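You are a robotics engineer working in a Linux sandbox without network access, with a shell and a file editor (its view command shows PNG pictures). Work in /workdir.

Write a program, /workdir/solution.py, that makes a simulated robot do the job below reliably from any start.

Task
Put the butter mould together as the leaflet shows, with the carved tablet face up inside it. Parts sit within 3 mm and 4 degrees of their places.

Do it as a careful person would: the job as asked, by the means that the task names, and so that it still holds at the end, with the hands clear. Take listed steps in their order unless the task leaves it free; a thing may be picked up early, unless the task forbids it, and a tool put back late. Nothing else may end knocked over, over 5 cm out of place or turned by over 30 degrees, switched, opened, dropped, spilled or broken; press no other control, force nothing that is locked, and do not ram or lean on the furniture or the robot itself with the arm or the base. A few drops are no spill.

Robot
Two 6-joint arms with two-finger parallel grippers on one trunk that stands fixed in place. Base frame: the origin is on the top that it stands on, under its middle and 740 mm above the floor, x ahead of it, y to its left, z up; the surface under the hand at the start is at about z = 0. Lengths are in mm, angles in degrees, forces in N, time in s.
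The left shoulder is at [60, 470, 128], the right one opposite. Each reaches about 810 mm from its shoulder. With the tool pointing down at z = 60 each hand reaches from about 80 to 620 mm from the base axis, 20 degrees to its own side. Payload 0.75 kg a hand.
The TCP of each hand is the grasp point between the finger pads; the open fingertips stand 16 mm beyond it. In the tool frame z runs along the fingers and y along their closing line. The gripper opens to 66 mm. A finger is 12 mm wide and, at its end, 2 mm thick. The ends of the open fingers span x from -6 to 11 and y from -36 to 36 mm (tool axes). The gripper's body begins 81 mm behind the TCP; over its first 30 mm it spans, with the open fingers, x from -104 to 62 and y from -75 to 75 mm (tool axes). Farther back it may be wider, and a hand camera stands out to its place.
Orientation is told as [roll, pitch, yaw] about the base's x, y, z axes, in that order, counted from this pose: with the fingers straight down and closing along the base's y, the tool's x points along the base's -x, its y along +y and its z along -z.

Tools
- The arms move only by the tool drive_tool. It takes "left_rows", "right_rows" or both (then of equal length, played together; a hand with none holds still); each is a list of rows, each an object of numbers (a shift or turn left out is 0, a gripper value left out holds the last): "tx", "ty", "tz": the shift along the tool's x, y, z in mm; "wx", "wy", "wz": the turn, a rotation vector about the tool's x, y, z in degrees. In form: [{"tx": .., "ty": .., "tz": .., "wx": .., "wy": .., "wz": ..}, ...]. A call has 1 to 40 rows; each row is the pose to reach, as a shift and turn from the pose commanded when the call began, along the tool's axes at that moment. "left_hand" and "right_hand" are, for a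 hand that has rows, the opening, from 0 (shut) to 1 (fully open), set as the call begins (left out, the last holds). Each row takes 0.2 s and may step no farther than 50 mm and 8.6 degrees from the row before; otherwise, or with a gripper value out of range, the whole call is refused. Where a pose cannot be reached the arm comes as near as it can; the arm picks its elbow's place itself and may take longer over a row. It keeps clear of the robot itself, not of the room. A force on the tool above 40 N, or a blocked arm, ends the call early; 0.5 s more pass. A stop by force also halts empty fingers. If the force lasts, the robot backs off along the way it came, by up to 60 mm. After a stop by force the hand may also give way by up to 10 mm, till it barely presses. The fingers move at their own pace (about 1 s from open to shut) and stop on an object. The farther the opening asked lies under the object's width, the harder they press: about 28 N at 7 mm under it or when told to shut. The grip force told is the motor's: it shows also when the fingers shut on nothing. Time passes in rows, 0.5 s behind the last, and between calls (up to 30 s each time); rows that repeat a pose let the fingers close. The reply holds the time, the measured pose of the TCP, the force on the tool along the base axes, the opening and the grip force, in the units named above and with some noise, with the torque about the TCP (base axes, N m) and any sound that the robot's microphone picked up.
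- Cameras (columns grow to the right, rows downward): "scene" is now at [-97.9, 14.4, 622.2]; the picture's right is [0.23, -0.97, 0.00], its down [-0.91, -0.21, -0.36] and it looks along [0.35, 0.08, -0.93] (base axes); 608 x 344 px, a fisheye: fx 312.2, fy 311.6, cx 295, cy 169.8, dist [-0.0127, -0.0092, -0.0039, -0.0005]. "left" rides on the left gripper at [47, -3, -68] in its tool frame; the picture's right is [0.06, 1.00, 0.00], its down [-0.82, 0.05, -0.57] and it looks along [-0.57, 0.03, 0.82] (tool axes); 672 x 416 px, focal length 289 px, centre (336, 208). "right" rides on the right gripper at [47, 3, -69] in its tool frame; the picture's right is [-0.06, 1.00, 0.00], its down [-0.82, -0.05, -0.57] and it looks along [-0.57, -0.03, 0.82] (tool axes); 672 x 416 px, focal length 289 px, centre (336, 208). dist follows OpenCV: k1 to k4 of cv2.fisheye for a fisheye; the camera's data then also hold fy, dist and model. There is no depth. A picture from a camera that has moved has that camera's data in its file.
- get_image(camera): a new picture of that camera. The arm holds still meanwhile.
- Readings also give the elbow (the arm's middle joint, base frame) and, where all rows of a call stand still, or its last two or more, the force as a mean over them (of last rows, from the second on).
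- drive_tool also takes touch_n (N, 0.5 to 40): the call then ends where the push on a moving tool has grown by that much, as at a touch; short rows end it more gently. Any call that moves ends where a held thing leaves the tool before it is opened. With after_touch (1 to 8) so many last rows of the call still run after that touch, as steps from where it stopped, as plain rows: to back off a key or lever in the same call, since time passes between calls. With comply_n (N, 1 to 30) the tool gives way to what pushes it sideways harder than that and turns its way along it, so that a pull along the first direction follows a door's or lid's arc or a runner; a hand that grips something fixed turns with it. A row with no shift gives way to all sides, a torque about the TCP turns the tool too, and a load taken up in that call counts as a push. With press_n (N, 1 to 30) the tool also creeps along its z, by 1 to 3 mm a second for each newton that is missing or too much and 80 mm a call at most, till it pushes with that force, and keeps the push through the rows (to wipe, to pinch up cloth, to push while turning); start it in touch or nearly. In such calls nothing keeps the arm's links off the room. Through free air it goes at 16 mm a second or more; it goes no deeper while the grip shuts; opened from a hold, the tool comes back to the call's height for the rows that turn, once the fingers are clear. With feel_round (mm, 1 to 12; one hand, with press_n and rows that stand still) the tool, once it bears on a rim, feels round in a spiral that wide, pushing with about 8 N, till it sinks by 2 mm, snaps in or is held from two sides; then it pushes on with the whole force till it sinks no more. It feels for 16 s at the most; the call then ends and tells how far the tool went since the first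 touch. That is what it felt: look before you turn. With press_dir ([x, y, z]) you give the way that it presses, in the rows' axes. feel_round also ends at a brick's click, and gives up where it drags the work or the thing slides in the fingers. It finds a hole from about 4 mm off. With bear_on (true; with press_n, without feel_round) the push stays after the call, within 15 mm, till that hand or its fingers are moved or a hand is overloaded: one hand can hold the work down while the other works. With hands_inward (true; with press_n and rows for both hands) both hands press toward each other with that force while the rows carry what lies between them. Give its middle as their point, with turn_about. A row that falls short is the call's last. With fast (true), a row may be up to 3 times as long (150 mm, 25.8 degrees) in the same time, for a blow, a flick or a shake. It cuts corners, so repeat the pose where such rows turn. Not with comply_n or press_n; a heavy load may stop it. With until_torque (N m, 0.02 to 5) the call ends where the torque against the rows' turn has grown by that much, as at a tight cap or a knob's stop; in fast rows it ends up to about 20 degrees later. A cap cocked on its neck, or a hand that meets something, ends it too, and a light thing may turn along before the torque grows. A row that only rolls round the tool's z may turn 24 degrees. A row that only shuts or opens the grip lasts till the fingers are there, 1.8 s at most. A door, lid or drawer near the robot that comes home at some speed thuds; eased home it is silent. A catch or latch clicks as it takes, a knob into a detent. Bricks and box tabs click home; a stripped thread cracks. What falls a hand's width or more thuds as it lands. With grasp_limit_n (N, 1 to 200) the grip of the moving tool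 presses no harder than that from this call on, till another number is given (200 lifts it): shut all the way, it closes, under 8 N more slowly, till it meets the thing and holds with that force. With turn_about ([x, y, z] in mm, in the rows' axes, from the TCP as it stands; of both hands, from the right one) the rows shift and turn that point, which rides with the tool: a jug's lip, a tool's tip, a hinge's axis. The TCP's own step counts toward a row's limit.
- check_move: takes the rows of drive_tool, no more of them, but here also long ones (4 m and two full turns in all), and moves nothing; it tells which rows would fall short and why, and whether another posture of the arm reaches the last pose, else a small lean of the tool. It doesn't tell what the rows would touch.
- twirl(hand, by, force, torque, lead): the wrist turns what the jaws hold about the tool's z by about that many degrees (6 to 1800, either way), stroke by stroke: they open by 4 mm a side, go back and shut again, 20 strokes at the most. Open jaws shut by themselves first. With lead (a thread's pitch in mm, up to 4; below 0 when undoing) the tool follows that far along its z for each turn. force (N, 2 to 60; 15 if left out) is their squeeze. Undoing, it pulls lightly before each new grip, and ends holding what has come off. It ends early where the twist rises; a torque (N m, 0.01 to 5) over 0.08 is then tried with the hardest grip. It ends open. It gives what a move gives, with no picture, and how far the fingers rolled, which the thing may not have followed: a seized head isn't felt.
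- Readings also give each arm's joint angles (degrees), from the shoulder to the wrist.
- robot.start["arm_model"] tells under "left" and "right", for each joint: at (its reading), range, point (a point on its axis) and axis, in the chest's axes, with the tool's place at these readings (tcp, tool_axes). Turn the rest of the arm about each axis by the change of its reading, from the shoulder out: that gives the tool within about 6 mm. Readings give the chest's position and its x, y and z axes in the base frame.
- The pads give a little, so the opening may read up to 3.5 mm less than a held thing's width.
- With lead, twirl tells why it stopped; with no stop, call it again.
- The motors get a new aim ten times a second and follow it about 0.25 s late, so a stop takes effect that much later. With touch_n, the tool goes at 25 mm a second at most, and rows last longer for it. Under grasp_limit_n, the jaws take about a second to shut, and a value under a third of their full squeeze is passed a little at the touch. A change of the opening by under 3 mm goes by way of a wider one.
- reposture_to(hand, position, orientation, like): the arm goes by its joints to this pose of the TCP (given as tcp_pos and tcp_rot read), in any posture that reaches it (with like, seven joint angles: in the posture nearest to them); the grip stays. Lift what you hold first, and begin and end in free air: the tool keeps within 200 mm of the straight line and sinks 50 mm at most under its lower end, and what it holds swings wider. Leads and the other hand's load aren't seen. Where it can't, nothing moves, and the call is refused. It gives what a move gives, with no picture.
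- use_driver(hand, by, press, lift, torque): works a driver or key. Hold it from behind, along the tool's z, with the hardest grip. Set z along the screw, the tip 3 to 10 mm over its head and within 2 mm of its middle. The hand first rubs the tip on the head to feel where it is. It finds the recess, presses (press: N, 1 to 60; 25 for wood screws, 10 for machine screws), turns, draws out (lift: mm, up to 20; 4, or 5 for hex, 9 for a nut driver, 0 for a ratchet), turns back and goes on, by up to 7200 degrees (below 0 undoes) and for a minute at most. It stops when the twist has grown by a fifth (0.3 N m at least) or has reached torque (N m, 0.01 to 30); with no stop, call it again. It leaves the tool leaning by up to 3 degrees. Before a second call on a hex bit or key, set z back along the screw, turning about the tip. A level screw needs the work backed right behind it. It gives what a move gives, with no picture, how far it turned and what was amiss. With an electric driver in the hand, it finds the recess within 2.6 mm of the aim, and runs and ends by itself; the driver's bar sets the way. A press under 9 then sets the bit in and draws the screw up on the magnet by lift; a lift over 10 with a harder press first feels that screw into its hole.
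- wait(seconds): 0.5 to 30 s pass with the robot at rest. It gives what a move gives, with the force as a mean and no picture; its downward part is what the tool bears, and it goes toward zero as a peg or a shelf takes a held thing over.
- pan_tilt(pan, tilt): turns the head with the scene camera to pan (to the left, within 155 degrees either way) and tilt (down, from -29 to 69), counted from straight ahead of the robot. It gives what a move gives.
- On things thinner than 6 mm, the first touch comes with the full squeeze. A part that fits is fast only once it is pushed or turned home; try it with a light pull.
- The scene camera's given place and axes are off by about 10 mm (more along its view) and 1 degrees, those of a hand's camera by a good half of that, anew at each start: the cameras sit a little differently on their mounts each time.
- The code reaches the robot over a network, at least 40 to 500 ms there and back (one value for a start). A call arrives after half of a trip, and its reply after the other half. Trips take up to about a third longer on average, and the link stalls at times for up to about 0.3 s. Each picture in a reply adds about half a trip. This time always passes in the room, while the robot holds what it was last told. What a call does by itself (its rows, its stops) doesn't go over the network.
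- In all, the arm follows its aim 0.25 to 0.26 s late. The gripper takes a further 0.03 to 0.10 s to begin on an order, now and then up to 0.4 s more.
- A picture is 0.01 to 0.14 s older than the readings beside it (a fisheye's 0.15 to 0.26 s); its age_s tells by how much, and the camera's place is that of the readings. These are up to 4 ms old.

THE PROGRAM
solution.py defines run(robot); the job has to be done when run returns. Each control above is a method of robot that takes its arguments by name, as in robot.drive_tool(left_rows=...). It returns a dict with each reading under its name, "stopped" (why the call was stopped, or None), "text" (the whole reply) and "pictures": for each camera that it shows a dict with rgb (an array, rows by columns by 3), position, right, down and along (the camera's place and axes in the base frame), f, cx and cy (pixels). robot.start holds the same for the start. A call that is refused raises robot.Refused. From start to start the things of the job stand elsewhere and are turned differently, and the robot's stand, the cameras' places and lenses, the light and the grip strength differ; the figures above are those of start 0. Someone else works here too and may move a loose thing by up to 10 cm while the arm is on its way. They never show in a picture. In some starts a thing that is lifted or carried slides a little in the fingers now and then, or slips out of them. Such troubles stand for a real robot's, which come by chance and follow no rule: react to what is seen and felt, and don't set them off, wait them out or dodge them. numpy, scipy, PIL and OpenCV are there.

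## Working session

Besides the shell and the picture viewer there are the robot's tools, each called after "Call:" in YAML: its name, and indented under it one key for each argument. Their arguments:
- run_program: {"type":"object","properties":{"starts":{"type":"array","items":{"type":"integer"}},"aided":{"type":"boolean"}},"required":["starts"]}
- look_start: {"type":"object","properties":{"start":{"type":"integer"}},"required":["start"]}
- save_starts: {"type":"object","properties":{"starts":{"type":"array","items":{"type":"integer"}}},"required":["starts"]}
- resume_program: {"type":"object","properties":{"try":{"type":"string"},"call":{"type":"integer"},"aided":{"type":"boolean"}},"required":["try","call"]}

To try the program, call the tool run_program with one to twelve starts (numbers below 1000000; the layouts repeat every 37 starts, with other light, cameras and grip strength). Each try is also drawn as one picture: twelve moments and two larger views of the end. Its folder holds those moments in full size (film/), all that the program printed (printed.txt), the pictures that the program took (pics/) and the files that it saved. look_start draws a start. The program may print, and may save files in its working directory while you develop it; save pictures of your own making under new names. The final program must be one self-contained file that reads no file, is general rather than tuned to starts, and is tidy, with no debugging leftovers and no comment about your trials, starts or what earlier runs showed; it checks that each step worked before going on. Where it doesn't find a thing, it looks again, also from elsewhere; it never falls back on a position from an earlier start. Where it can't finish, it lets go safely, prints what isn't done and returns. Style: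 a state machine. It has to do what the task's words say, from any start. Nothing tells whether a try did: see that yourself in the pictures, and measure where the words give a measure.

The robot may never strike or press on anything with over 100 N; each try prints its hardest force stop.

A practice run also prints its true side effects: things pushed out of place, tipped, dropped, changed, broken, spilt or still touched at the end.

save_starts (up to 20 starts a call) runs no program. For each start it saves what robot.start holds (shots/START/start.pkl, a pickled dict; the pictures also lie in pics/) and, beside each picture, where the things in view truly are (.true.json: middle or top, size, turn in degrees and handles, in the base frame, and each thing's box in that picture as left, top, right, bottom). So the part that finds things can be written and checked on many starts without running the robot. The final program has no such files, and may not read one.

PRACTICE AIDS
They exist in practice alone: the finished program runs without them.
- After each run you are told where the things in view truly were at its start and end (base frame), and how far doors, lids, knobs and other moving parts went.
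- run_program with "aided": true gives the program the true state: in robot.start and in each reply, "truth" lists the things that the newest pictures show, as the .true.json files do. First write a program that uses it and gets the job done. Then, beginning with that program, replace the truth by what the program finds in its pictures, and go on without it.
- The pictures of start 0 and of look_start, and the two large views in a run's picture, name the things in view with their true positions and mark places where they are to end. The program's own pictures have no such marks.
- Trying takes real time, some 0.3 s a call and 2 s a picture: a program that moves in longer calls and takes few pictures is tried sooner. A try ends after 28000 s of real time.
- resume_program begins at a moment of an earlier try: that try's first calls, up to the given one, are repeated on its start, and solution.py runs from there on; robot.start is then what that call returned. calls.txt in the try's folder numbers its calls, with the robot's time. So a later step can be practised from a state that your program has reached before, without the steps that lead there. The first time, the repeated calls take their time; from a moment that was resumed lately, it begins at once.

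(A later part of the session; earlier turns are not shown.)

View /workdir/pics/a.png

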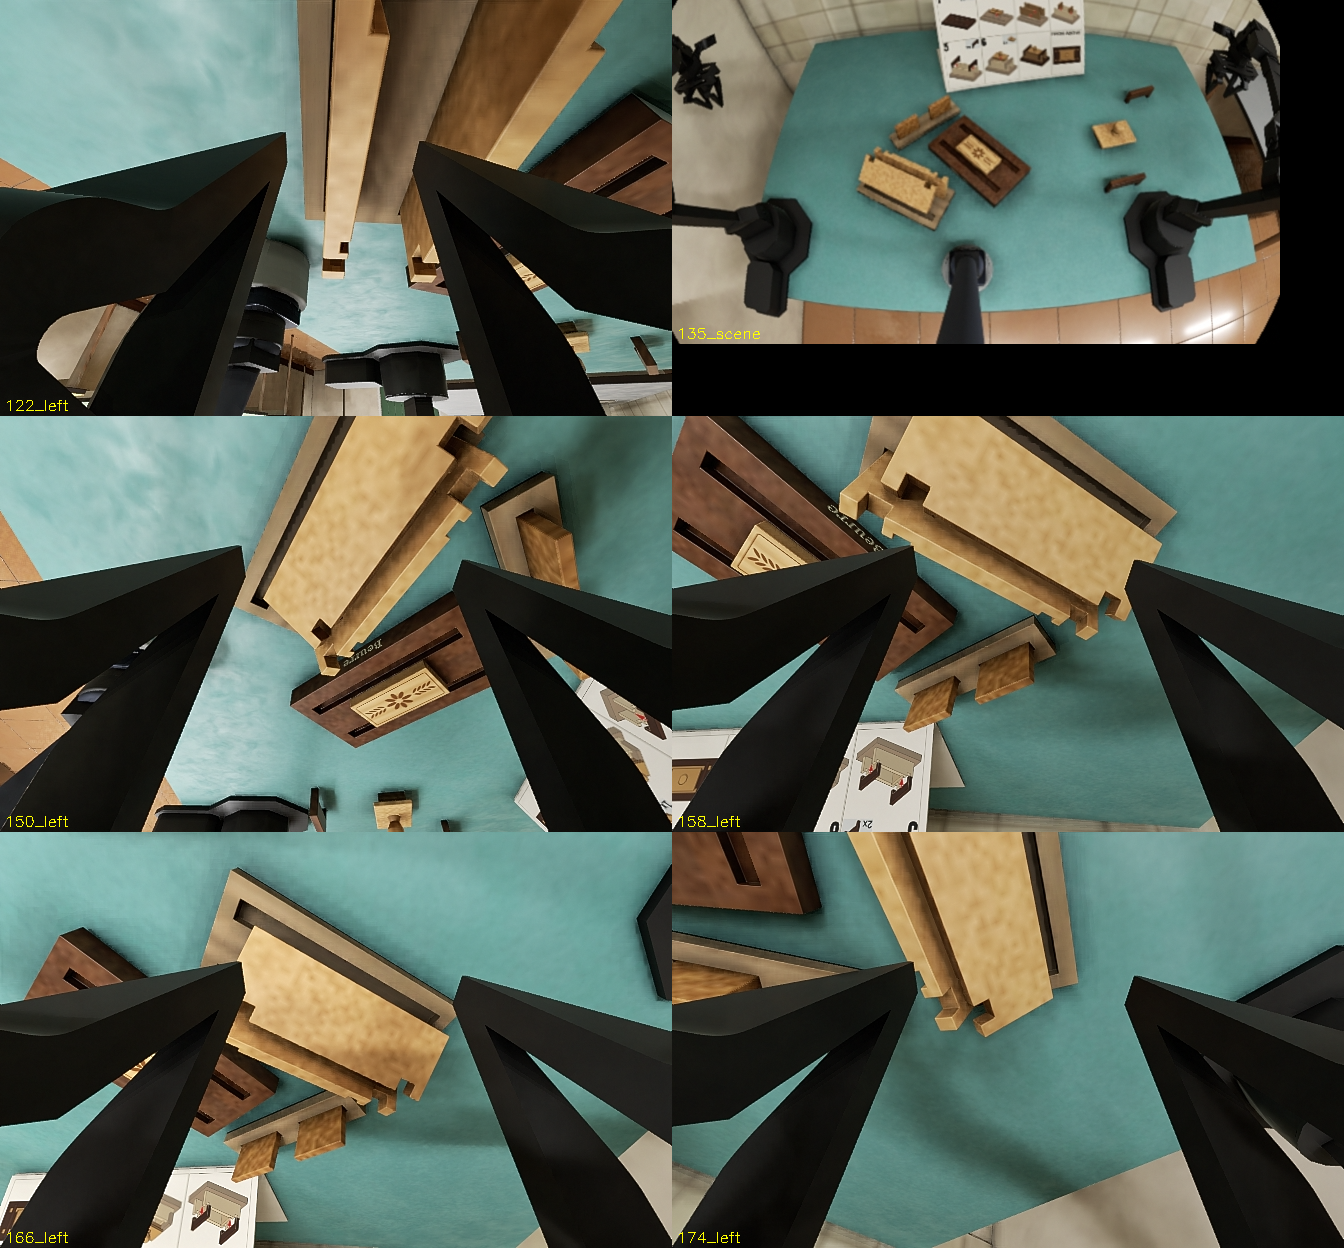

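View /workdir/pics/b.png

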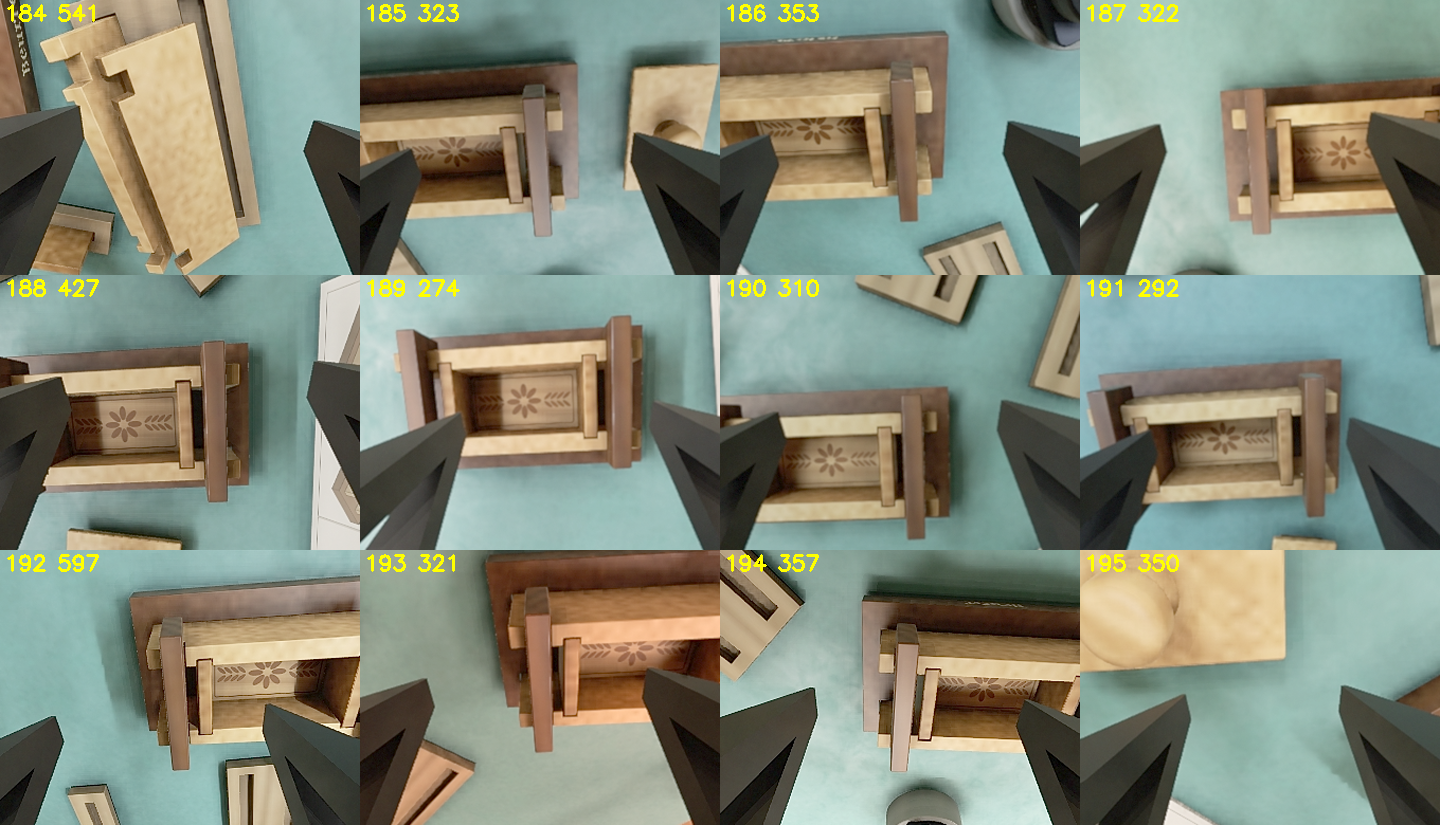

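```bash
cd /workdir; ls runs/042_start184; sed -n 116,146p runs/042_start184/calls.txt | cut -c1-200; cat dev/src/2_belief.py
```

```text
calls.txt
film
film.png
pics
printed.txt
solution.py
116 152.5 s drive_tool
117 155.1 s drive_tool
118 155.2 s get_image
119 158.9 s drive_tool
120 162.1 s drive_tool
121 162.2 s get_image
122 164.4 s drive_tool
123 168.7 s drive_tool
124 169.9 s drive_tool
125 170.0 s get_image
126 172.1 s drive_tool
127 172.2 s get_image
128 174.1 s drive_tool
129 174.2 s get_image
130 179.8 s drive_tool
131 181.1 s drive_tool
132 181.2 s get_image
133 183.3 s drive_tool
134 183.4 s get_image
135 185.3 s drive_tool
136 185.4 s get_image
137 188.7 s drive_tool
138 189.7 s drive_tool
139 189.7 s get_image
140 191.8 s drive_tool
141 191.9 s get_image
142 193.8 s drive_tool
143 193.9 s get_image
144 198.3 s drive_tool
145 199.5 s drive_tool
146 199.6 s get_image


# ---------------------------------------------------------------- what is believed

ON_TABLE = (60, 60, .2, .1, .1, 10)


class Belief:
    """The joint covariance of all small errors; the nodes hold the estimates themselves."""

    def __init__(self):
        self.cov = np.zeros((0, 0))
        self.nodes = []

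    def add(self, node, sigma):
        size = len(self.cov)
        self.cov = np.pad(self.cov, (0, len(sigma)))
        self.nodes.append(node)
        index = slice(size, size + len(sigma))
        self.cov[index, index] = np.diag(np.square(sigma))
        return index

    def nudge(self, change):
        for node in self.nodes:
            node.nudge(change[node.index])

    def snapshot(self):
        return [node.value for node in self.nodes], self.cov.copy()

    def restore(self, snapshot):
        self.cov = snapshot[1].copy()
        for node, value in zip(self.nodes, snapshot[0]):
            node.value = value


class Offsets:
    """Unknown numbers, such as the errors of an arm's joint readings."""

    def __init__(self, belief, sigma):
        self.value = np.zeros(len(sigma))
        self.index = belief.add(self, sigma)

    def nudge(self, change):
        self.value = self.value + change


class Frame:
    """An uncertain pose that rides on its parent frame, or on the table if it has none."""

    def __init__(self, belief, parent, value, sigma):
        self.belief, self.parent, self.value = belief, parent, value
        self.index = belief.add(self, sigma)

    def pose(self):
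        return self.value if self.parent is None else self.parent.pose() @ self.value

    def twists(self):
        """How the frame moves with each error of the belief."""
        out = np.zeros((6, len(self.belief.cov))) if self.parent is None else self.parent.twists()
        out[:, self.index] += adjoint(self.pose())
        return out

    def nudge(self, change):
        self.value = self.value @ motion(*change)

    def loosen(self, sigma, pivot=np.eye(4)):
        """Add doubt, given along and about the axes of a pivot in the frame."""
        spread = adjoint(pivot) * sigma
        self.belief.cov[self.index, self.index] += spread @ spread.T

    def fade(self, keep, sigma):
        """Forget all but a share of what is known about a passing error."""
        self.belief.cov[self.index] *= keep
        self.belief.cov[:, self.index] *= keep
        self.value = motion(*six(self.value) * keep)
        self.loosen(np.multiply(sigma, np.sqrt(1 - keep ** 2)))

    def attach(self, parent, value, sigma, pivot=np.eye(4)):
        self.belief.cov[self.index] = self.belief.cov[:, self.index] = 0
        self.parent, self.value = parent, value
        self.loosen(sigma, pivot)

    def rides_on(self, other):
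        return self is other or isinstance(self.parent, Frame) and self.parent.rides_on(other)


class Body(Frame):
    """A thing on the table."""

    def __init__(self, belief, kind, parent, value, sigma):
        super().__init__(belief, parent, value, sigma)
        self.kind, self.shape = kind, SHAPES[kind]
        self.lie, self.grooves = UPRIGHT, 0.

    def fallen(self):
        return self.lie != UPRIGHT

    def stands(self):
        """Whether it stands square in a seat or on the table itself."""
        return self.parent is not None or self.value[2, 2] > .998 and self.value[2, 3] < 3

    def rest(self):
        return self.shape.resting(self.lie)

    def footprint(self):
        return self.pose() @ inv(self.rest())

    def lay(self, pose):
        """Take it to be near this pose: resting on the table if it all but does, or else on other things."""
        self.lie = max((UPRIGHT, UPSIDE_DOWN) + ON_END + FLAT, key=lambda lie: motion(0, 0, 0, *lie)[2] @ pose[2])
        self.grooves = 0.
        foot = pose @ inv(self.rest())
        resting = planar(*foot[:2, 3], heading(foot[:, 0])) @ self.rest()
        if norm(apply(pose - resting, corners_of(self.shape.bounds)), axis=1).max() < 6:
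            self.attach(None, resting, ON_TABLE, inv(self.rest()))
        else:
            self.attach(None, pose, (3, 3, 3, 4, 4, 4), motion(*self.shape.bounds.mean(0)))

    def swivel(self, angle, slide):
        """Allow for a held part having turned about the line between the finger pads."""
        angle *= {'rammer': 2.5, 'clamp': 1.7}.get(self.kind, 1)
        self.loosen((slide, slide / 5, slide, angle / 10, angle, angle / 10), inv(self.value) @ motion(z=7))

    def jog(self):
        """Allow for a shift that nobody has told of: on the table, in a seat or in the fingers."""
        if self.parent is None:
            self.loosen((8, 8, 0, 0, 0, 4), inv(self.rest()))
        elif isinstance(self.parent, Body):
            self.loosen((2, 2, 4, 4, 3, 2))
            self.parent.jog()
        else:
            self.loosen((0, 0, 6, 0, 0, 0))
            self.swivel(2.5 if self.kind == 'end' else 6, 1.5)


class Linkage:
    """An arm from shoulder to tool, at its joint readings plus their unknown errors."""

    def __init__(self, belief, shoulder):
        self.root = Frame(belief, None, shoulder, (4, 4, 4, .4, .4, .4))
        self.errors = Offsets(belief, (2, 2.5, 2.5, 3, 3, 3))
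        self.joints = np.zeros(6)

    def pose(self):
        return self.root.pose() @ forward(self.joints + self.errors.value)[0]

    def twists(self):
        out = self.root.twists()
        out[:, self.errors.index] += adjoint(self.root.pose()) @ forward(self.joints + self.errors.value)[1]
        return out


class Camera(Frame):
    """A pinhole or fisheye camera with an uncertain mount and focal length."""

    def __init__(self, belief, parent, value, sigma, picture):
        super().__init__(belief, parent, value, sigma)
        self.zoom = Offsets(belief, (1.,))
        self.focal = np.array([picture['f'], picture.get('fy', picture['f'])])
        self.centre = np.array([picture['cx'], picture['cy']])
        self.fisheye = picture['dist'] if picture.get('model') == 'fisheye' else None

    def scale(self):
        return self.focal * (1 + self.zoom.value / 100)

    def pixels(self, points):
        """Pixels of points in the camera's own frame."""
        if self.fisheye is None:
            plane = points[..., :2] / np.maximum(points[..., 2:], 1)
        else:
            radius = norm(points[..., :2], axis=-1, keepdims=True) + 1e-9
            angle = np.arctan2(radius, points[..., 2:])
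            plane = points[..., :2] / radius * angle * np.polyval(np.r_[self.fisheye[::-1], 1], angle ** 2)
        return plane * self.scale() + self.centre

    def project(self, points):
        return self.pixels(apply(inv(self.pose()), points))

    def tie(self, frame, sigma):
        """Note that the frame was found in this camera's picture, and so shares its errors."""
        points = frame.pose()[:3, 3] + [(x, y, 0) for x in (-40, 40) for y in (-40, 40)] * 2
        slopes = edge_samples(self, None, points, np.repeat(np.eye(3)[:2], 4, 0), INNER).slope
        rows = slopes[:, :6] @ (frame.twists() - self.twists())
        rows[:, self.zoom.index] += slopes[:, 6:]
        spread = self.belief.cov @ rows.T
        self.belief.cov = self.belief.cov - spread @ inv(rows @ spread + sigma ** 2 * np.eye(8)) @ spread.T


def camera_pose(picture):
    pose = np.eye(4)
    u, _, v = np.linalg.svd(np.c_[picture['right'], picture['down'], picture['along']])
    pose[:3, :3], pose[:3, 3] = u @ v, picture['position']
    return pose


# ---------------------------------------------------------------- fitting edges in a picture

INNER, OUTLINE, FINGER = range(3)
Samples = namedtuple('Samples', 'owner pixel normal slope kind weight')
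Sight = namedtuple('Sight', 'count share')


def sample(image, pixels):
    return cv2.remap(image, (pixels - .5).astype(np.float32), None, cv2.INTER_LINEAR,
                     borderMode=cv2.BORDER_REPLICATE)


class Picture:
    """Gradients and colour cues of a camera picture; the mask marks what the fingers hide."""

    def __init__(self, rgb, mask=None):
        self.rgb = cv2.GaussianBlur(rgb.astype(np.float32), (0, 0), .7)
        self.mask = np.zeros(rgb.shape[:2], bool) if mask is None else mask
        self.dx, self.dy = cv2.Sobel(self.rgb, -1, 1, 0, scale=1 / 8), cv2.Sobel(self.rgb, -1, 0, 1, scale=1 / 8)
        red, green, _ = cv2.split(self.rgb)
        self.light = self.rgb.mean(2)
        self.warmth = (red - green) / (red + green + 10)

    def shows(self, pixels):
        height, width = self.mask.shape
        u, v = np.moveaxis(pixels, -1, 0)
        inside = (u > 2) & (u < width - 2) & (v > 2) & (v < height - 2)
        return inside & ~self.mask[np.clip(v, 0, height - 1).astype(int), np.clip(u, 0, width - 1).astype(int)]

    def edges(self, samples, reach, keep=8):
        """Offsets and strengths of the likeliest edges along each sample's normal."""
        step = .5 if reach < 10 else 1.
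        side = int(2 / step)
        along = np.arange(-np.ceil(reach / step) - side, np.ceil(reach / step) + side + 1) * step
        normal = samples.normal[:, None].astype(np.float32)
        tangent = normal[..., ::-1] * np.float32([-1, 1])
        line = samples.pixel[:, None] + along[:, None] * normal
        dx, dy = (sum(sample(d, line + o * tangent) for o in (-1.3, 0, 1.3)) / 3 for d in (self.dx, self.dy))
        across = norm(dx * normal[..., :1] + dy * normal[..., 1:], axis=-1)
        astray = norm(dx * tangent[..., :1] + dy * tangent[..., 1:], axis=-1)[:, side:-side]
        light, warmth = sample(self.light, line), sample(self.warmth, line)
        before, here, after = (across[:, side + o:across.shape[1] - side + o] for o in (-1, 0, 1))
        strength = ramp((here - .7 * astray) / np.sqrt(light[:, side:-side] + 6), .2, 1.6)
        inner, outer = np.s_[:, :-2 * side], np.s_[:, 2 * side:]
        cue = np.choose(samples.kind[:, None], [
            ramp(np.minimum(warmth[inner], warmth[outer]), -.1, .02),
            ramp(warmth[inner] - warmth[outer], -.02, .15),
            ramp(light[outer] / (light[inner] + 5), 1.2, 2) * ramp(light[outer], 45, 95)])
        strength *= (.08 + .92 * cue) * ((here > before) & (here >= after)) * self.shows(line[:, side:-side])
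        bend = np.minimum(before - 2 * here + after, -1e-6)
        offset = along[side:-side] + step / 2 * np.clip((before - after) / bend, -1, 1)
        best = np.argsort(-strength, axis=1)[:, :keep]
        return np.take_along_axis(offset, best, 1), np.take_along_axis(strength, best, 1)


def first_hits(bodies, origin, targets):
    hits = np.full(len(targets), np.inf)
    for body in bodies:
        back = inv(body.pose())
        hits = np.minimum(hits, body.shape.first_hit(apply(back, origin), apply(back, targets)))
    return hits


def edge_samples(camera, owner, points, directions, kind):
    """Pixels and normals of edge points, and how far a motion of their owner shifts them."""
    pixel = camera.project(points)
    shifts = np.stack([(camera.project(points + .01 * axis) - pixel) / .01 for axis in np.eye(3)], -1)
    tangent = np.einsum('nij,nj->ni', shifts, directions)
    normal = tangent[:, ::-1] * [1, -1] / (norm(tangent, axis=1, keepdims=True) + 1e-9)
    pull = np.einsum('ni,nij->nj', normal, shifts)
    zoom = ((pixel - camera.centre) * normal).sum(1) / 100
    slope = np.c_[pull, np.radians(np.cross(points, pull)), zoom]
    return Samples(owner, pixel, normal, slope, np.full(len(points), kind), np.ones(len(points)))


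def body_samples(camera, picture, bodies, wanted, spacing):
    """The edge points of the wanted bodies that the picture should show."""
    eye, found = camera.pose(), []
    for owner, body in enumerate(wanted):
        pose, shape = body.pose(), body.shape
        local = apply(inv(eye) @ pose, shape.points)
        pixel = camera.pixels(local)
        pace = norm(camera.pixels(apply(inv(eye) @ pose, shape.points + shape.directions)) - pixel, axis=1)
        keep = (local[:, 2] > 20) & picture.shows(pixel) & (shape.rank * spacing < pace)
        keep &= pace > .25 * camera.focal[0] / norm(local, axis=1)
        viewpoint = (inv(pose) @ eye)[:3, 3]
        found.append((np.full(keep.sum(), owner), apply(pose, shape.points[keep]),
                      apply(pose, shape.seen_from(viewpoint, keep)), shape.directions[keep] @ pose[:3, :3].T,
                      shape.edge[keep] + 1000 * owner, shape.mirrors(viewpoint, keep) @ pose[:3, :3].T))
    owner, sharp, points, directions, edge, mirror = map(np.concatenate, zip(*found))
    seen = first_hits(bodies, eye[:3, 3], sharp) > 1 - .5 / norm(sharp - eye[:3, 3], axis=1)
    samples = edge_samples(camera, owner[seen], points[seen], directions[seen], INNER)
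    aside = 2.5 * samples.slope[:, :3] / (samples.slope[:, :3] ** 2).sum(1, keepdims=True)
    ahead, behind = (np.isinf(first_hits(bodies, eye[:3, 3], sharp[seen] + s * aside)) for s in (1, -1))
    colder = np.where(ahead | behind, np.where(ahead, 1, -1), np.sign((samples.slope[:, :3] * mirror[seen]).sum(1)))
    sign = np.where(colder < 0, -1, 1)[:, None]
    _, line, lengths = np.unique(edge[seen], return_inverse=True, return_counts=True)
    return samples._replace(normal=samples.normal * sign, slope=samples.slope * sign,
                            kind=np.where(colder, OUTLINE, INNER), weight=2 / (1 + lengths[line] / 10))


def agreement(misses, strength, width):
    return strength * np.exp(-.5 * (misses / width) ** 2)


def likely_starts(gain, start, offset, strength, worth, doubt, blur, random):
    """Guesses at the whitened errors, spread over the directions that move the edges most."""
    few = random.permutation(len(gain))[:350]
    gain, offset = gain[few], offset[few] - (gain[few] @ start)[:, None]
    span = int(abs(offset).max()) + 8
    misses = offset[:, None] - np.arange(-span, span + 1)[:, None]
    table = np.log(.15 + agreement(misses, strength[few, None], blur).max(-1))
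    table *= worth[few, None] / worth[few].mean()
    axes = np.linalg.svd(gain, full_matrices=False)[2][:7]
    seeds = np.zeros((1, len(start)))
    for spread, keep in ((1.25, 40), (.3, 20), (.15, 10)):
        guesses = np.repeat(seeds, 2400 // len(seeds), 0)
        guesses = guesses + random.normal(0, spread * doubt, (len(guesses), len(axes))) @ axes
        cells = np.clip(np.rint(guesses @ gain.T) + span, 0, 2 * span).astype(int)
        score = table[np.arange(len(few)), cells].sum(1) - ((guesses + start) ** 2).sum(1)
        order, seeds = np.argsort(-score)[:400], []
        while len(order) and len(seeds) < keep:
            seeds.append(guesses[order[0]])
            order = order[np.std((guesses[order] - seeds[-1]) @ gain[:60].T, axis=1) > blur * .6]
        seeds = np.array(seeds)
    return np.r_[start[None], start + seeds]


def best_alignment(gain, guesses, offset, strength, worth, widths):
    """Refine the guesses side by side; gives the best one with each sample's weight and vote."""
    for width in widths:
        votes = agreement(offset - (guesses @ gain.T)[..., None], strength, width)
        weights = votes / (votes.sum(-1, keepdims=True) + .3) * .4 * worth[:, None] / width ** 2
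        information = (gain.T * weights.sum(-1)[:, None]) @ gain + np.eye(gain.shape[1])
        guesses = np.linalg.solve(information, ((weights * offset).sum(-1) @ gain)[..., None])[..., 0]
    votes = agreement(offset - (guesses @ gain.T)[..., None], strength, widths[-1]).max(-1)
    best = np.argmax(.4 * np.log(.15 + votes) @ worth - .5 * (guesses ** 2).sum(1))
    return guesses[best], weights[best].sum(-1), votes[best]


def fit(camera, picture, frames, collect):
    """Move the estimates until the frames' edges, as collected, lie on the picture's; tells how well they do."""
    belief, random = camera.belief, np.random.default_rng(0)
    change, solution = np.zeros(len(belief.cov)), np.zeros(6 * len(frames) + 1)
    model_error = np.diag(np.square([.12, .12, .12, .08, .08, .08] * len(frames) + [.01]))
    for turn in range(7):
        samples = collect()
        if len(samples.owner) < 12:
            return {frame: Sight(0, 0.) for frame in frames}
        links, slopes = np.zeros((len(solution), len(change))), np.zeros((len(samples.owner), len(solution)))
        links[-1, camera.zoom.index], slopes[:, -1] = 1, samples.slope[:, 6]
        for i, frame in enumerate(frames):
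            own, pose = samples.owner == i, frame.pose()
            links[6 * i:6 * i + 6] = adjoint(inv(pose)) @ (frame.twists() - camera.twists())
            slopes[own, 6 * i:6 * i + 6] = samples.slope[own, :6] @ adjoint(pose)
        root = np.linalg.cholesky(links @ belief.cov @ links.T + model_error)
        gain, doubt = slopes @ root, .3 ** turn
        wide = np.percentile(norm(gain, axis=1), 80) * doubt
        offset, strength = picture.edges(samples, np.clip(3.2 * wide + 1, 3, 90))
        offset = offset + (slopes @ links @ change)[:, None]
        guesses, blur = solution[None], max(1.3, wide / 5)
        if wide > 1.5:
            guesses = likely_starts(gain, solution, offset, strength, samples.weight, doubt, blur, random)
        widths = np.geomspace(blur * 1.3, .7, 8)
        solution, weights, votes = best_alignment(gain, guesses, offset, strength, samples.weight, widths)
        carry = belief.cov @ links.T @ inv(root).T
        step = carry @ solution - change
        belief.nudge(step)
        change += step
        if wide < 1.5 and np.percentile(abs(slopes @ links @ step), 90) < .5:
            break
    learnt = np.eye(len(solution)) - inv((gain.T * weights) @ gain + np.eye(len(solution)))
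    counts = np.bincount(samples.owner, minlength=len(frames))
    found, whole = (np.bincount(samples.owner, samples.weight * hit, len(frames)) for hit in (votes > .12, 1))
    belief.cov = belief.cov - carry @ learnt @ carry.T
    return dict(zip(frames, map(Sight, counts, found / np.maximum(whole, 1))))


def match(camera, picture, bodies, group, needed=(), spacing=3.5, least=.3):
    """Learn from a picture by fitting those of a group that show in it; tells how well each was seen."""
    belief, sights = camera.belief, dict.fromkeys(group, Sight(0, 0.))
    before = belief.snapshot()
    counts = np.bincount(body_samples(camera, picture, bodies, group, spacing).owner, minlength=len(group))
    wanted = [body for body, count in zip(group, counts) if count >= 12 or body in needed]
    while wanted:
        sights.update(fit(camera, picture, wanted, lambda: body_samples(camera, picture, bodies, wanted, spacing)))
        kept = [body for body in wanted if sights[body].share >= least]
        if kept == wanted:
            break
        belief.restore(before)
        wanted = kept
    return sights


def pooled(sights, thing):
    """How well a thing was seen, together with all that it carries."""
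    own = [sight for body, sight in sights.items() if body.rides_on(thing)]
    count = sum(sight.count for sight in own)
    return Sight(count, sum(sight.count * sight.share for sight in own) / max(count, 1))


def observe(camera, picture, bodies, needed):
    """Match the bodies. Where a needed one or a part in it fits badly, try if a shift explains the picture better."""
    belief, sights = camera.belief, {}

    def try_shift(thing, group, start, good, gain, least):
        first, kept = pooled(sights, thing), belief.snapshot()
        if first.share < good:
            belief.restore(start)
            thing.jog()
            trial = match(camera, picture, bodies, group, [thing])
            second = pooled(trial, thing)
            if second.share > max(first.share + gain, least) and second.count > .6 * first.count:
                sights.update(trial)
            else:
                belief.restore(kept)

    for in_hand in (True, False):
        group = [body for body in bodies if body.rides_on(camera.parent) == in_hand]
        if group:
            before = belief.snapshot()
            sights.update(match(camera, picture, bodies, group, needed))
            for thing in [thing for thing in needed if thing in group]:
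                try_shift(thing, group, before, *(.93, .06, .5) if in_hand else (.8, .1, .78))
    for body in bodies:
        if body.parent in needed and sights[body].count > 60:
            try_shift(body, [body], belief.snapshot(), .7, .2, .8)
    return sights
```

```bash
cd /workdir; cat dev/src/5_plan.py; cat dev/xr.py; cat dev/dbg.py
```

```text
# ---------------------------------------------------------------- choosing grasps and places

# How a part is held: its width and the opening round it, the height of its top, how deep the
# fingertips go, the turns and shifts that are allowed, and a point that the camera should see.
Grip = namedtuple('Grip', 'width opening top depth turns shifts landmark')
GRIPS = {
    'base': Grip(51, 62, BASE_TOP, 6, (0, 180), (0,), (0, 27)),
    'tablet': Grip(50, 66, 18, 9.5, (0, 180), (0, 12), (48, 18)),
    'side': Grip(14, 40, 64, 28, (0, 180), (0, 12, 22), (60, 64)),
    'end': Grip(10, 36, 56, 28, (0, 180), (0, 7), (30, 0)),
    'clamp': Grip(14, 36, 46, 13, (0, 180), (0, 10, 18), (52, 0)),
    'rammer': Grip(27, 52, 64, 27, (90, 270, 0, 180), (0,), (40, -5)),
}
PITCHES = (0, 8, -8, 16, -16, 25, -25)
# A fallen board is held round one of several points (turn, x, z); one that lies flat, by two of its edges.
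Clasp = namedtuple('Clasp', 'width opening top depth points')
FLAT_GRIPS = {'side': Clasp(64, 66, 14, 11.5, [(0, x, 32) for x in (0, 25, -25, 50, -50)]),
              'end': Clasp(59, 66, 10, 8, [(90, 0, 14), (0, 22, 28), (0, -22, 28)]),
              'clamp': Clasp(27, 36, 14, 11.5, [(0, 22, 32), (0, -22, 32)])}
ON_END_GRIPS = {'side': Clasp(14, 40, 184, 20, [(0, 0, 32)]),
                'end': Clasp(10, 36, 61, 13, [(0, 0, 14)]),
                'clamp': Clasp(14, 36, 105, 16, [(0, 0, 32)])}
DRAG_OPENING = 28.
WORKPLACE = np.array([[-20, -450], [480, 450]])

# How a part enters its seat. It leans on one corner of its underside, which comes down well inside
# the opening and then slides to one wall and to the other. Given are the heights over the seat at
# which the part first meets anything and at which it meets the rim, and that corner. The approach
# and then the sweep, which is made under a light push, go through points of the form (x, y, height,
# roll, pitch), with x and y counted toward the walls. A part that sticks is wiggled along x and y,
# and it is pushed home a little outward from the mould's middle.
Entry = namedtuple('Entry', 'top rim corner approach sweep wiggle outward')
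ENTRIES = {
    'tablet': Entry(FOOT_HEIGHT, FOOT_HEIGHT, (35, 15, 0), [(-4, -3.5, 11, 6, 2.5), (-4, -3.5, 6, 6, 2.5)],
                    [(-4, 4, 6, 6, 2.5), (4, 3, 6, 6, 2.5), (1, 1, 6, 0, 0)], (4, 4), 0),
    'side': Entry(20, BASE_TOP - SLOT_FLOOR, (92, 7, 0), [(-4, -3, 24, 6, 1.5), (-4, -3, 8, 6, 1.5)],
                  [(-4, 4, 8, 6, 1.5), (4, 1, 8, 6, 1.5), (1, 1, 8, 0, 0)], (3, 4), 1.5),
    'end': Entry(RIM - BASE_TOP, RIM - BASE_TOP, (30.5, 5, 0), [(-1.3, -3, 61, 10, 6), (-1.3, -3, 56, 10, 6)],
                 [(1.4, -3, 56, 10, 6), (1.4, -3, 56, 10, 0), (1, 3.5, 56, 10, 0), (0, 0, 56, 0, 0)], (0, 3.5), 1),
    'clamp': Entry(NOTCH_DEPTH + LEG_HEIGHT, NOTCH_DEPTH, (33, 7, LEG_HEIGHT),
                   [(5, -3, 36, 9, 6), (5, -3, 26, 9, 6), (-1, -3, 26, 9, 6), (-2.5, -3, 22, 9, 0), (0, -3, 12, 9, 0)],
                   [(0, 4.5, 12, 9, 0), (0, 1, 12, 0, 0)], (0, 4), 0),
    'rammer': Entry(PLUG_HEIGHT, PLUG_HEIGHT, (48, 25, 0),
                    [(-2.5, -2.5, 23, 7, 3.5), (-2.5, -2.5, 14.5, 7, 3.5), (2, 2, 14.5, 7, 3.5), (1, 1, 11, 0, 0)],
                    [], (0, 0), 0),
}
ORDER = ('tablet', 'side', 'side', 'end', 'end', 'clamp', 'clamp', 'rammer')
ABOVE = 18.
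# The cost of setting a part down on the way, so that the other arm can take it on.
HAND_OVER = 10.

Plan = namedtuple('Plan', 'cost arm part grasp parent seat')


def grip_of(part):
    grips = FLAT_GRIPS if part.lie in FLAT else ON_END_GRIPS if part.lie in ON_END else GRIPS
    return grips.get(part.kind, GRIPS[part.kind])


def pinch(grip, shift, pitch):
    """The tool's pose for a grip from above, from the middle of the part's footprint."""
    return motion(-shift, 0, grip.top - grip.depth / 2, ry=pitch) @ DOWN @ motion(*[0, 0, grip.depth / 2] - TIP)


def upright_grasps(kind, shifts, camera_x=47.):
    """Tool poses in the part's frame, each with a cost for being awkward or hiding the part."""
    grip, found = GRIPS[kind], []
    for turn, shift, pitch in itertools.product(grip.turns, shifts, PITCHES[:3] if kind == 'base' else PITCHES):
        pad = pinch(grip, shift, pitch)
        reach, height = grip.landmark
        if kind == 'rammer' and turn % 180 == 0:
            reach = 56
        hidden = apply(inv(pad), [-reach, 0, height])[0] - (camera_x - 9)
        if kind == 'end':
            hidden = max(hidden, apply(pad, [camera_x, 0, -68])[0] + reach + 20)
        found.append((motion(rz=turn) @ pad, (pitch / 18) ** 2 + (shift / 22) ** 2 + min(2, max(0, hidden / 7)) ** 2))
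    return found


def second_grasps(part, hold):
    """Grasps on a board's top edge, each with its cost and its room beside a hand that has this hold."""
    found = upright_grasps(part.kind, [shift for shift in range(0, 56, 11) if shift < part.shape.bounds[1, 0] - 8])
    poses = [raised(grasp, back) for grasp, _ in found for back in (0, 20, 60)]
    rooms = gaps(poses, hand_boxes(GRIPS[part.kind].opening), placed_boxes(hold, hand_boxes(grip_of(part).width)))
    return [(grasp, cost, room) for (grasp, cost), room in zip(found, rooms.reshape(-1, 3).min(1))]


def grasps(part, arm):
    """The ways to grasp a part as it stands or lies that keep the fingers off the table, each with its cost."""
    grip, rest, found = grip_of(part), part.rest(), []
    if not part.fallen():
        found = upright_grasps(part.kind, grip.shifts, arm.camera.value[0, 3])
    elif isinstance(grip, Clasp):
        found = [(inv(rest) @ planar(*apply(rest, (x, 0, z))[:2], turn + half) @ pinch(grip, 0, pitch),
                  (pitch / 10) ** 2 + (x / 18) ** 2)
                 for (turn, x, z), half, pitch in itertools.product(grip.points, (0, 180), PITCHES[:5])]
        found = [(grasp, cost) for grasp, cost in found if max(room for *_, room in second_grasps(part, grasp)) > 7]
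    tips = [TIP + [0, sign * grip.opening / 2, 0] for sign in BOTH]
    return [(grasp, cost) for grasp, cost in found if apply(part.pose() @ grasp, tips)[:, 2].min() > 0]


def strain(stretch):
    """The cost of working with the arm stretched this far."""
    return (np.maximum(stretch - 520, 0) / 35) ** 2 + np.maximum(stretch - LONGEST_REACH + 4, 0) * 3


def either_way(kind, seat):
    return [seat] if kind == 'side' else [seat, seat @ HALF_TURN]


def inward(seat):
    """Which way along a seat's y the middle of the mould lies; 0 for a seat in the middle."""
    return -np.sign(np.round(seat[:2, 3] @ seat[:2, 1]))


def leading_corners(seat):
    """The corners on which a part may lean. Walls are swept inward, so that the sides don't tip."""
    return [(x, y) for x in BOTH for y in BOTH if y * inward(seat) >= 0]


def leaning(kind, corner, x, y, height, roll, pitch):
    """A part's pose from its seat, with its leading corner shifted like this and leaning down."""
    sx, sy = corner
    pivot = np.multiply(ENTRIES[kind].corner, [sx, sy, 1])
    return motion(*pivot + [sx * x, sy * y, height], rx=-sy * roll, ry=sx * pitch) @ motion(*-pivot)


def corner_heights(kind, pose):
    """How high the corners of a part's underside are over their places, for its pose from its seat."""
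    x, y, z = ENTRIES[kind].corner
    return apply(pose, [(sx * x, sy * y, z) for sx in BOTH for sy in BOTH])[:, 2] - z


def sits(kind, pose, leeway=1.):
    """Whether a part with this pose from its seat is in place."""
    miss = six(pose)
    return corner_heights(kind, pose).max() < min(3 * leeway, .55 * ENTRIES[kind].rim) \
        and norm(miss[:2]) < 3 * leeway and norm(miss[3:]) < (3 if kind == 'side' else 4) * leeway


def hovers(kind, seat):
    """The leaning poses from which a part can be lowered into a seat."""
    start = ENTRIES[kind].approach[0]
    return np.array([raised(seat @ leaning(kind, corner, *start), 6) for corner in leading_corners(seat)])


def best_plan(scene, arms, parts, parent, seats):
    """The easiest way for one arm to bring one of the parts to one of the seats, or None."""
    options = []
    origin = np.eye(4) if parent is None else parent.pose()
    for arm, part in itertools.product(arms, parts):
        held = part.parent is arm.tool
        holds = [(inv(part.value), 0)] if held else grasps(part, arm)
        for seat in seats:
            upright = raised(origin @ seat, ABOVE if parent is None else ENTRIES[part.kind].rim)
            above = upright if parent is None else origin @ hovers(part.kind, seat)
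            for grasp, cost in holds:
                pick = raised(part.pose() @ grasp, grip_of(part).depth + 12)
                stretch = np.array([0 if held else arm.stretch(pick),
                                    max(arm.stretch(above @ grasp).min(), arm.stretch(upright @ grasp))])
                if stretch.max() < LONGEST_REACH:
                    options.append(Plan(cost + strain(stretch) @ [.5, 1], arm, part, grasp, parent, seat))
    best = None
    for plan in sorted(options, key=lambda option: option.cost):
        if best is not None and plan.cost > best.cost:
            break
        cost, spins = plan.cost, [plan.arm.joints_for(plan.part.pose() @ plan.grasp)[5]]
        obstacles, boxes = scene.obstacles(without=plan.part), hand_boxes(grip_of(plan.part).opening)
        stops = [(plan.part.pose(), plan.part.parent), (origin @ plan.seat, parent)]
        for place, holder in stops[plan.part.parent is plan.arm.tool:]:
            pose, near = place @ plan.grasp, scene.obstacles(without=plan.part, beside=holder)
            poses = [raised(pose, height) for height in (3, 25, 110)]
            gap = min(gaps(poses, boxes, near).min(), gaps(poses, HAND_BOXES, obstacles).min())
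            spins.append(plan.arm.joints_for(pose)[5])
            cost += (max(0, 25 - gap) / 10) ** 2 + (max(0, abs(spins[-1]) - 145) / 8) ** 2
            if gap < 2 or not plan.arm.reaches(pose):
                cost = np.inf
                break
            cost += ((12 - plan.arm.leeway(pose)) / 4) ** 2
        cost += abs(spins[-1] - spins[0]) / 250
        if cost < (np.inf if best is None else best.cost):
            best = plan._replace(cost=cost)
    return best


def free_places(scene, part, xs, ys, yaws):
    """Poses for a part on the table, and how far each keeps from other things."""
    poses = np.array([planar(*place) @ part.rest() for place in itertools.product(xs, ys, yaws)])
    obstacles = scene.obstacles(without=part)
    return poses, np.concatenate([gaps(batch, part.shape.hulls, obstacles) for batch in np.array_split(poses, 8)])


def fitting_cost(arms, part, seat, sites):
    """The least cost of bringing a part to a seat, for each site of the base."""
    least = np.full(len(sites), 25.)
    above = [hovers(part.kind, turned).mean(0) for turned in either_way(part.kind, seat)]
    for arm, (grasp, own) in itertools.product(arms, grasps(part, arms[0])):
        own += min(.5 * strain(arm.stretch(raised(part.pose() @ grasp, GRIPS[part.kind].depth + 12))), HAND_OVER)
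        for place in above:
            least = np.minimum(least, own + strain(arm.stretch(sites @ (place @ grasp))))
    return least


def base_sites(scene, arms):
    """Poses for the base from best to worst: in reach for all parts, with room round it."""
    base = scene.base
    here = base.pose()
    sites, room = free_places(scene, base, range(130, 381, 12), range(-156, 157, 12), range(-90, 90, 15))
    sites = np.r_[[here], sites[room > 15]]
    room = np.r_[gaps([here], base.shape.hulls, scene.obstacles(without=base)), room[room > 15]]
    headroom = gaps(sites, [block(290, 230, 130, 260)], scene.obstacles(without=base))
    turn = np.degrees(np.arccos(np.clip(abs(sites[:, :2, 0] @ here[:2, 0]), 0, 1)))
    cost = 3 + norm(sites[:, :2, 3] - here[:2, 3], axis=1) / 100 + turn / 60
    cost[0] = 0
    cost += (np.maximum(40 - room, 0) / 12) ** 2 + (np.maximum(25 - headroom, 0) / 20) ** 2
    for kind, seats in SEATS.items():
        costs = np.array([[fitting_cost(arms, part, seat, sites) for seat in seats] for part in scene.all(kind)])
        cost += np.minimum(np.trace(costs), np.trace(costs[::-1]))
    return sites[np.argsort(cost)]


def shared_places(scene, arms, part):
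    """Free poses on the table where both arms reach a part, the easiest first."""
    poses, room = free_places(scene, part, range(-60, 361, 20), range(-120, 121, 20), range(0, 360, 45))
    above = raised(poses @ inv(part.rest()) @ DOWN, grip_of(part).top + ABOVE)
    cost = sum(strain(arm.stretch(above)) for arm in arms) + (np.maximum(70 - room, 0) / 15) ** 2
    cost += (np.maximum(40 - poses[:, 0, 3], 0) / 40) ** 2
    return poses[[i for i in np.argsort(cost) if room[i] > 20]]


def straddle(scene, arm, part, grasp):
    """A way to get the fingers round a flat board that all but fills them, and the room that it leaves.

    The hand leans, so that one finger comes down first and nudges the board straight.
    """
    grip, ways = grip_of(part), []
    for sign in BOTH:
        way = [part.pose() @ grasp @ motion(0, sign * (grip.width / 2 + out), TIP[2] - lift, rx=sign * roll)
               @ motion(0, -sign * grip.opening / 2, -TIP[2])
               for out, lift, roll in ((5, grip.depth + 6, 10), (5, 2, 10), (-3, 2, 10), (-5, 2, 0), (-5.5, 0, 0))]
        room = gaps(raised(way, 5), hand_boxes(grip.opening), scene.obstacles(without=part)).min()
        ways.append((way, min(room, 30) - 40 * (not all(map(arm.reaches, way)))))
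    return max(ways, key=lambda option: option[1])


def ways_out(scene, part, holds):
    """Straight ways to where a part has room for a hold, with costs, the easiest first. A board on edge falls over."""
    obstacles, pose, foot, ways = scene.obstacles(without=part), part.pose(), part.footprint(), []
    middle = apply(pose, part.shape.bounds.mean(0))
    for angle, length in itertools.product(np.arange(0, 360, 7.5), (30, 60, 100, 150, 220)):
        step = apply(motion(rz=heading(foot[:, 0]) + angle), [1, 0, 0])
        way = np.array([motion(*step * u) @ pose for u in np.linspace(0, length, 7)])
        goal = planar(*(middle + step * length)[:2], heading(foot[:, 0])) @ part.rest()
        room = gaps([*way, goal], part.shape.hulls, obstacles)
        scrape = max(0, min(room[0], 4) - room.min())
        if scrape < 9 and (part.lie in FLAT or part.kind not in BOARDS or abs(step @ pose[:3, 1]) > .6) \
                and (abs(goal[:2, 3] - WORKPLACE.mean(0)) < np.ptp(WORKPLACE, axis=0) / 2).all():
            round_hand = gaps(goal @ holds, hand_boxes(grip_of(part).opening), obstacles).max() if holds else room[-1]
            cost = (max(0, 30 - round_hand) / 6) ** 2 + (max(0, 20 - room[-1]) / 12) ** 2
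            ways.append((cost + length / 40 + (scrape / 3) ** 2, way))
    return sorted(ways, key=lambda option: option[0])


def fingerings(part, box, step):
    """Where and how turned the fingertips can shift a part: on top of it or behind it; the cost, and if behind."""
    pose, foot, found = part.pose(), part.footprint(), []
    middle = apply(pose, box.mean(0))
    for turn in heading(foot[:, 0]) + np.arange(0, 360, 45):
        tips = apply(motion(*middle, rz=turn), [(0, sign * (DRAG_OPENING / 2 + 4), 0) for sign in BOTH])
        tops = [tip[2] + 100 * (1 - first_hits([part], tip + [0, 0, 100], tip[None])[0]) for tip in tips]
        if np.isfinite(tops).all():
            found.append((motion(*middle[:2], max(tops), rz=turn), 14 * ramp(norm(foot[:2, 2]), .1, .25), False))
    for (axis, size), sign, turn in itertools.product(zip(pose[:3, :3].T, np.ptp(box, axis=0)), BOTH, (0, 180)):
        if sign * axis @ step > .95:
            x, y, z = middle - sign * axis * (size / 2 + 14)
            cost = 4 + 150 * (1 - abs(axis @ step))
            found += [(motion(x, y, max(3, z + up), rz=heading(axis) + turn), cost + up / 2, True) for up in (-4, 2)]
    return found


def best_shift(scene, arms, part, tried):
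    """The easiest way to draw or push a part into the open that hasn't been tried, and whether it is a push."""
    obstacles, box, best = scene.obstacles(without=part), scene.outline(part)[0], (np.inf, None, False)
    for cost, way in ways_out(scene, part, [grasp for grasp, cost in grasps(part, arms[0]) if cost < 2]):
        if cost > best[0]:
            break
        step = (way[-1] - way[0])[:3, 3]
        for (place, own, behind), pitch in itertools.product(fingerings(part, box, step / norm(step)), (0, 16, -16)):
            grasp = inv(way[0]) @ place @ motion(ry=pitch) @ DOWN @ motion(*-TIP)
            poses = way @ grasp
            gap = gaps(poses, hand_boxes(DRAG_OPENING), obstacles).min()
            own += cost + (max(0, 20 - gap) / 10) ** 2 + (pitch / 16) ** 2
            own += 8 * sum(norm((old.grasp - grasp)[:3, 3]) + distance(old.seat, way[-1]) < 60 for old in tried)
            for arm in arms:
                total = own + strain(arm.stretch(poses).max()) + abs(arm.joints_for(poses[0])[5]) / 100
                if gap > 1 and total < best[0] and all(map(arm.reaches, [*poses[::6], *raised(poses[::6], 40)])):
                    best = total, Plan(total, arm, part, grasp, None, way[-1]), behind
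    return best[1:]


def best_offer(scene, arms, part):
    """The easiest way to lift a fallen board, and hold it aslant with its top toward the other arm; or None."""
    poses, room = free_places(scene, part, range(160, 301, 35), range(-100, 101, 50), (0,))
    plans, middle = [], motion(*-part.shape.bounds.mean(0))
    for arm in arms:
        slant = motion(z=175, rx=-45 * arm.outward) @ motion(rz=-90 * arm.outward - heading(part.rest()[:, 2]))
        for i in np.argsort(-np.minimum(room, 60), kind='stable')[:6]:
            offer = poses[i] @ inv(part.rest()) @ slant @ motion(0, 0, 0, *part.lie) @ middle
            plan = best_plan(scene, [arm], [part], None, [offer])
            if plan is not None and take_over_grasp(arm.partner, part, offer, plan.grasp) is not None:
                plans.append(plan)
                break
    return min(plans, key=lambda plan: plan.cost, default=None)


def take_over_grasp(arm, part, pose, hold):
    """The best grasp on the top edge of a board at a pose that keeps clear of the other hand's hold, or None."""
    options = [(cost + (max(0, 14 - room) / 3) ** 2, grasp) for grasp, cost, room in second_grasps(part, hold)
               if room > 1 and all(arm.reaches(pose @ raised(grasp, back)) for back in (0, 20, 60))]
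    return min(options, key=lambda option: option[0], default=(None, None))[1]


def lookouts(scene, arms, spot):
    """Ways to take three pictures of a spot on the table, as an arm with its poses: the best from each side."""
    options, marks = [], corners_of(block(50, 50, 5, 30, *spot))
    for turn, arm in itertools.product(range(0, 360, 45), arms):
        poses = [planar(*spot, turn) @ motion(x - 80, y, 160) @ DOWN for x, y in ((0, 28), (-28, 0), (0, 0))]
        if all(map(arm.reaches, poses)) and arm.clearance(poses, FULL_OPENING).min() > 25:
            hidden = np.isfinite(first_hits(scene.known(), (poses[-1] @ arm.camera.value)[:3, 3], marks)).mean()
            cost = 10 * hidden + strain(arm.stretch(poses[-1])) + (arm.joints_for(poses[-1])[5] / 100) ** 2
            options.append((cost, turn, arm, poses))
    chosen = {}
    for _, turn, arm, poses in sorted(options, key=lambda option: option[0]):
        if all(abs(wrap(turn - other)) > 50 for other in chosen):
            chosen[turn] = arm, poses
    return list(chosen.values())
CANDS=sorted(glob.glob('/workdir/runs/013_start[02]/st/*_insert.pkl'))
_run=run
def run(robot):
    global RESUME
    def d(f):
        j=pload(f);return sum(norm(a.reading[:3,3]-robot.start[a.side+'_tcp_pos']) for a in j.arms)
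    RESUME=min(CANDS,key=d)[len('/workdir/runs/'):];print(RESUME);_run(robot)
import sys,pickle,json,time,glob
sys.path.insert(0,'/workdir/dev')
from mont import montage,save
np.set_printoptions(linewidth=200,suppress=True,precision=2)
def draw(camera,picture,bodies,rgb,scale=1,spacing=3.5,text=None):
    im=cv2.resize(rgb,None,fx=scale,fy=scale,interpolation=cv2.INTER_CUBIC) if scale!=1 else rgb.copy()
    if bodies:
        s=body_samples(camera,picture,bodies,bodies,spacing)
        for (u,v),k,o in zip(s.pixel,s.kind,s.owner): cv2.circle(im,(int(round((u*scale-.5)*16)),int(round((v*scale-.5)*16))),7,(255,0,255) if k else [(0,255,255),(0,80,255),(0,255,0)][o%3],-1,cv2.LINE_AA,4)
    e=cv2.resize(picture.mask.astype(np.uint8),None,fx=scale,fy=scale,interpolation=cv2.INTER_NEAREST);im[(e-cv2.erode(e,np.ones((3,3))))>0]=(255,255,0)
    if text: cv2.putText(im,text,(4,im.shape[0]-22),0,0.45,(255,255,255),1)
    return im
NAMES={'butter mould base':'base','carved tablet':'tablet','grooved side':'side','end board':'end','wooden clamp':'clamp','butter rammer':'rammer','side holder':'side holder','end holder':'end holder','leaflet':'leaflet'}
def truth_pose(t): return motion(t['centre'][0],t['centre'][1],t['foot_top_z'][0],rz=t['yaw']+(90 if t['name'] in('wooden clamp','leaflet') else 0))
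def truth_err(kind,pose,tr):
    c=[truth_pose(t) for t in tr if NAMES[t['name']]==kind]
    if not c: return np.full(4,np.nan)
    if kind=='leaflet':c=[T@motion(x=-96) for T in c]
    T=min(c,key=lambda T:norm(T[:3,3]-pose[:3,3]));return np.r_[pose[:3,3]-T[:3,3],(heading(pose[:,0])-heading(T[:,0])+90)%180-90]
import io
def pdump(obj,path):
    G=globals()
    class P(pickle.Pickler):
        def persistent_id(s,o):
            if isinstance(o,type) and G.get(o.__name__) is o and o.__module__==G['Belief'].__module__: return 'c:'+o.__name__
            if isinstance(o,G['Shape']): return 's:'+[k for k,v in G['SHAPES'].items() if v is o][0]
            if type(o).__name__=='Spy': return 'robot'
            if type(o).__name__=='Picture': return 'none'
    with open(path,'wb') as f:P(f).dump(obj)
def pload(path,robot=None):
    G=globals()
    class U(pickle.Unpickler):
        def persistent_load(s,i): return robot if i=='robot' else None if i=='none' else G[i[2:]] if i[0]=='c' else G['SHAPES'][i[2:]]
    return U(open(path,'rb')).load()
_pload=pload
def pload(path,robot=None):
    j=_pload(path,robot)
    if hasattr(j,'scene'):
        for b in j.scene.things: b.__dict__.setdefault('lie',(0,0))
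        j.scene.__dict__.setdefault('strays',set());j.scene.__dict__.setdefault('spots',[])
        j.arms[0].partner,j.arms[1].partner=j.arms[::-1]
    return j
def scatter(x,y,c,title='',s=None,W=640,H=420):
    im=np.full((H,W,3),255,np.uint8);f=lambda v,a,b:(a+(v-v.min())/(np.ptp(v)+1e-9)*(b-a))
    col=cv2.applyColorMap(f(c,0,255).astype(np.uint8)[:,None],cv2.COLORMAP_TURBO)[:,0,::-1]
    for t in np.linspace(0,1,6):
        u,v=int(45+t*(W-60)),int(H-25-t*(H-50));cv2.line(im,(u,25),(u,H-25),(225,)*3);cv2.line(im,(45,v),(W-15,v),(225,)*3)
        cv2.putText(im,f'{x.min()+t*np.ptp(x):.0f}',(u-12,H-8),0,.4,(0,0,0));cv2.putText(im,f'{y.min()+t*np.ptp(y):.0f}',(4,v+4),0,.4,(0,0,0))
    for i,(u,v) in enumerate(zip(f(x,45,W-15),f(y,H-25,25))):cv2.circle(im,(int(u),int(v)),3 if s is None else int(s[i]),tuple(map(int,col[i])),-1)
    cv2.putText(im,f'{title} c {c.min():.0f}..{c.max():.0f}',(50,15),0,.45,(0,0,0));return im
```

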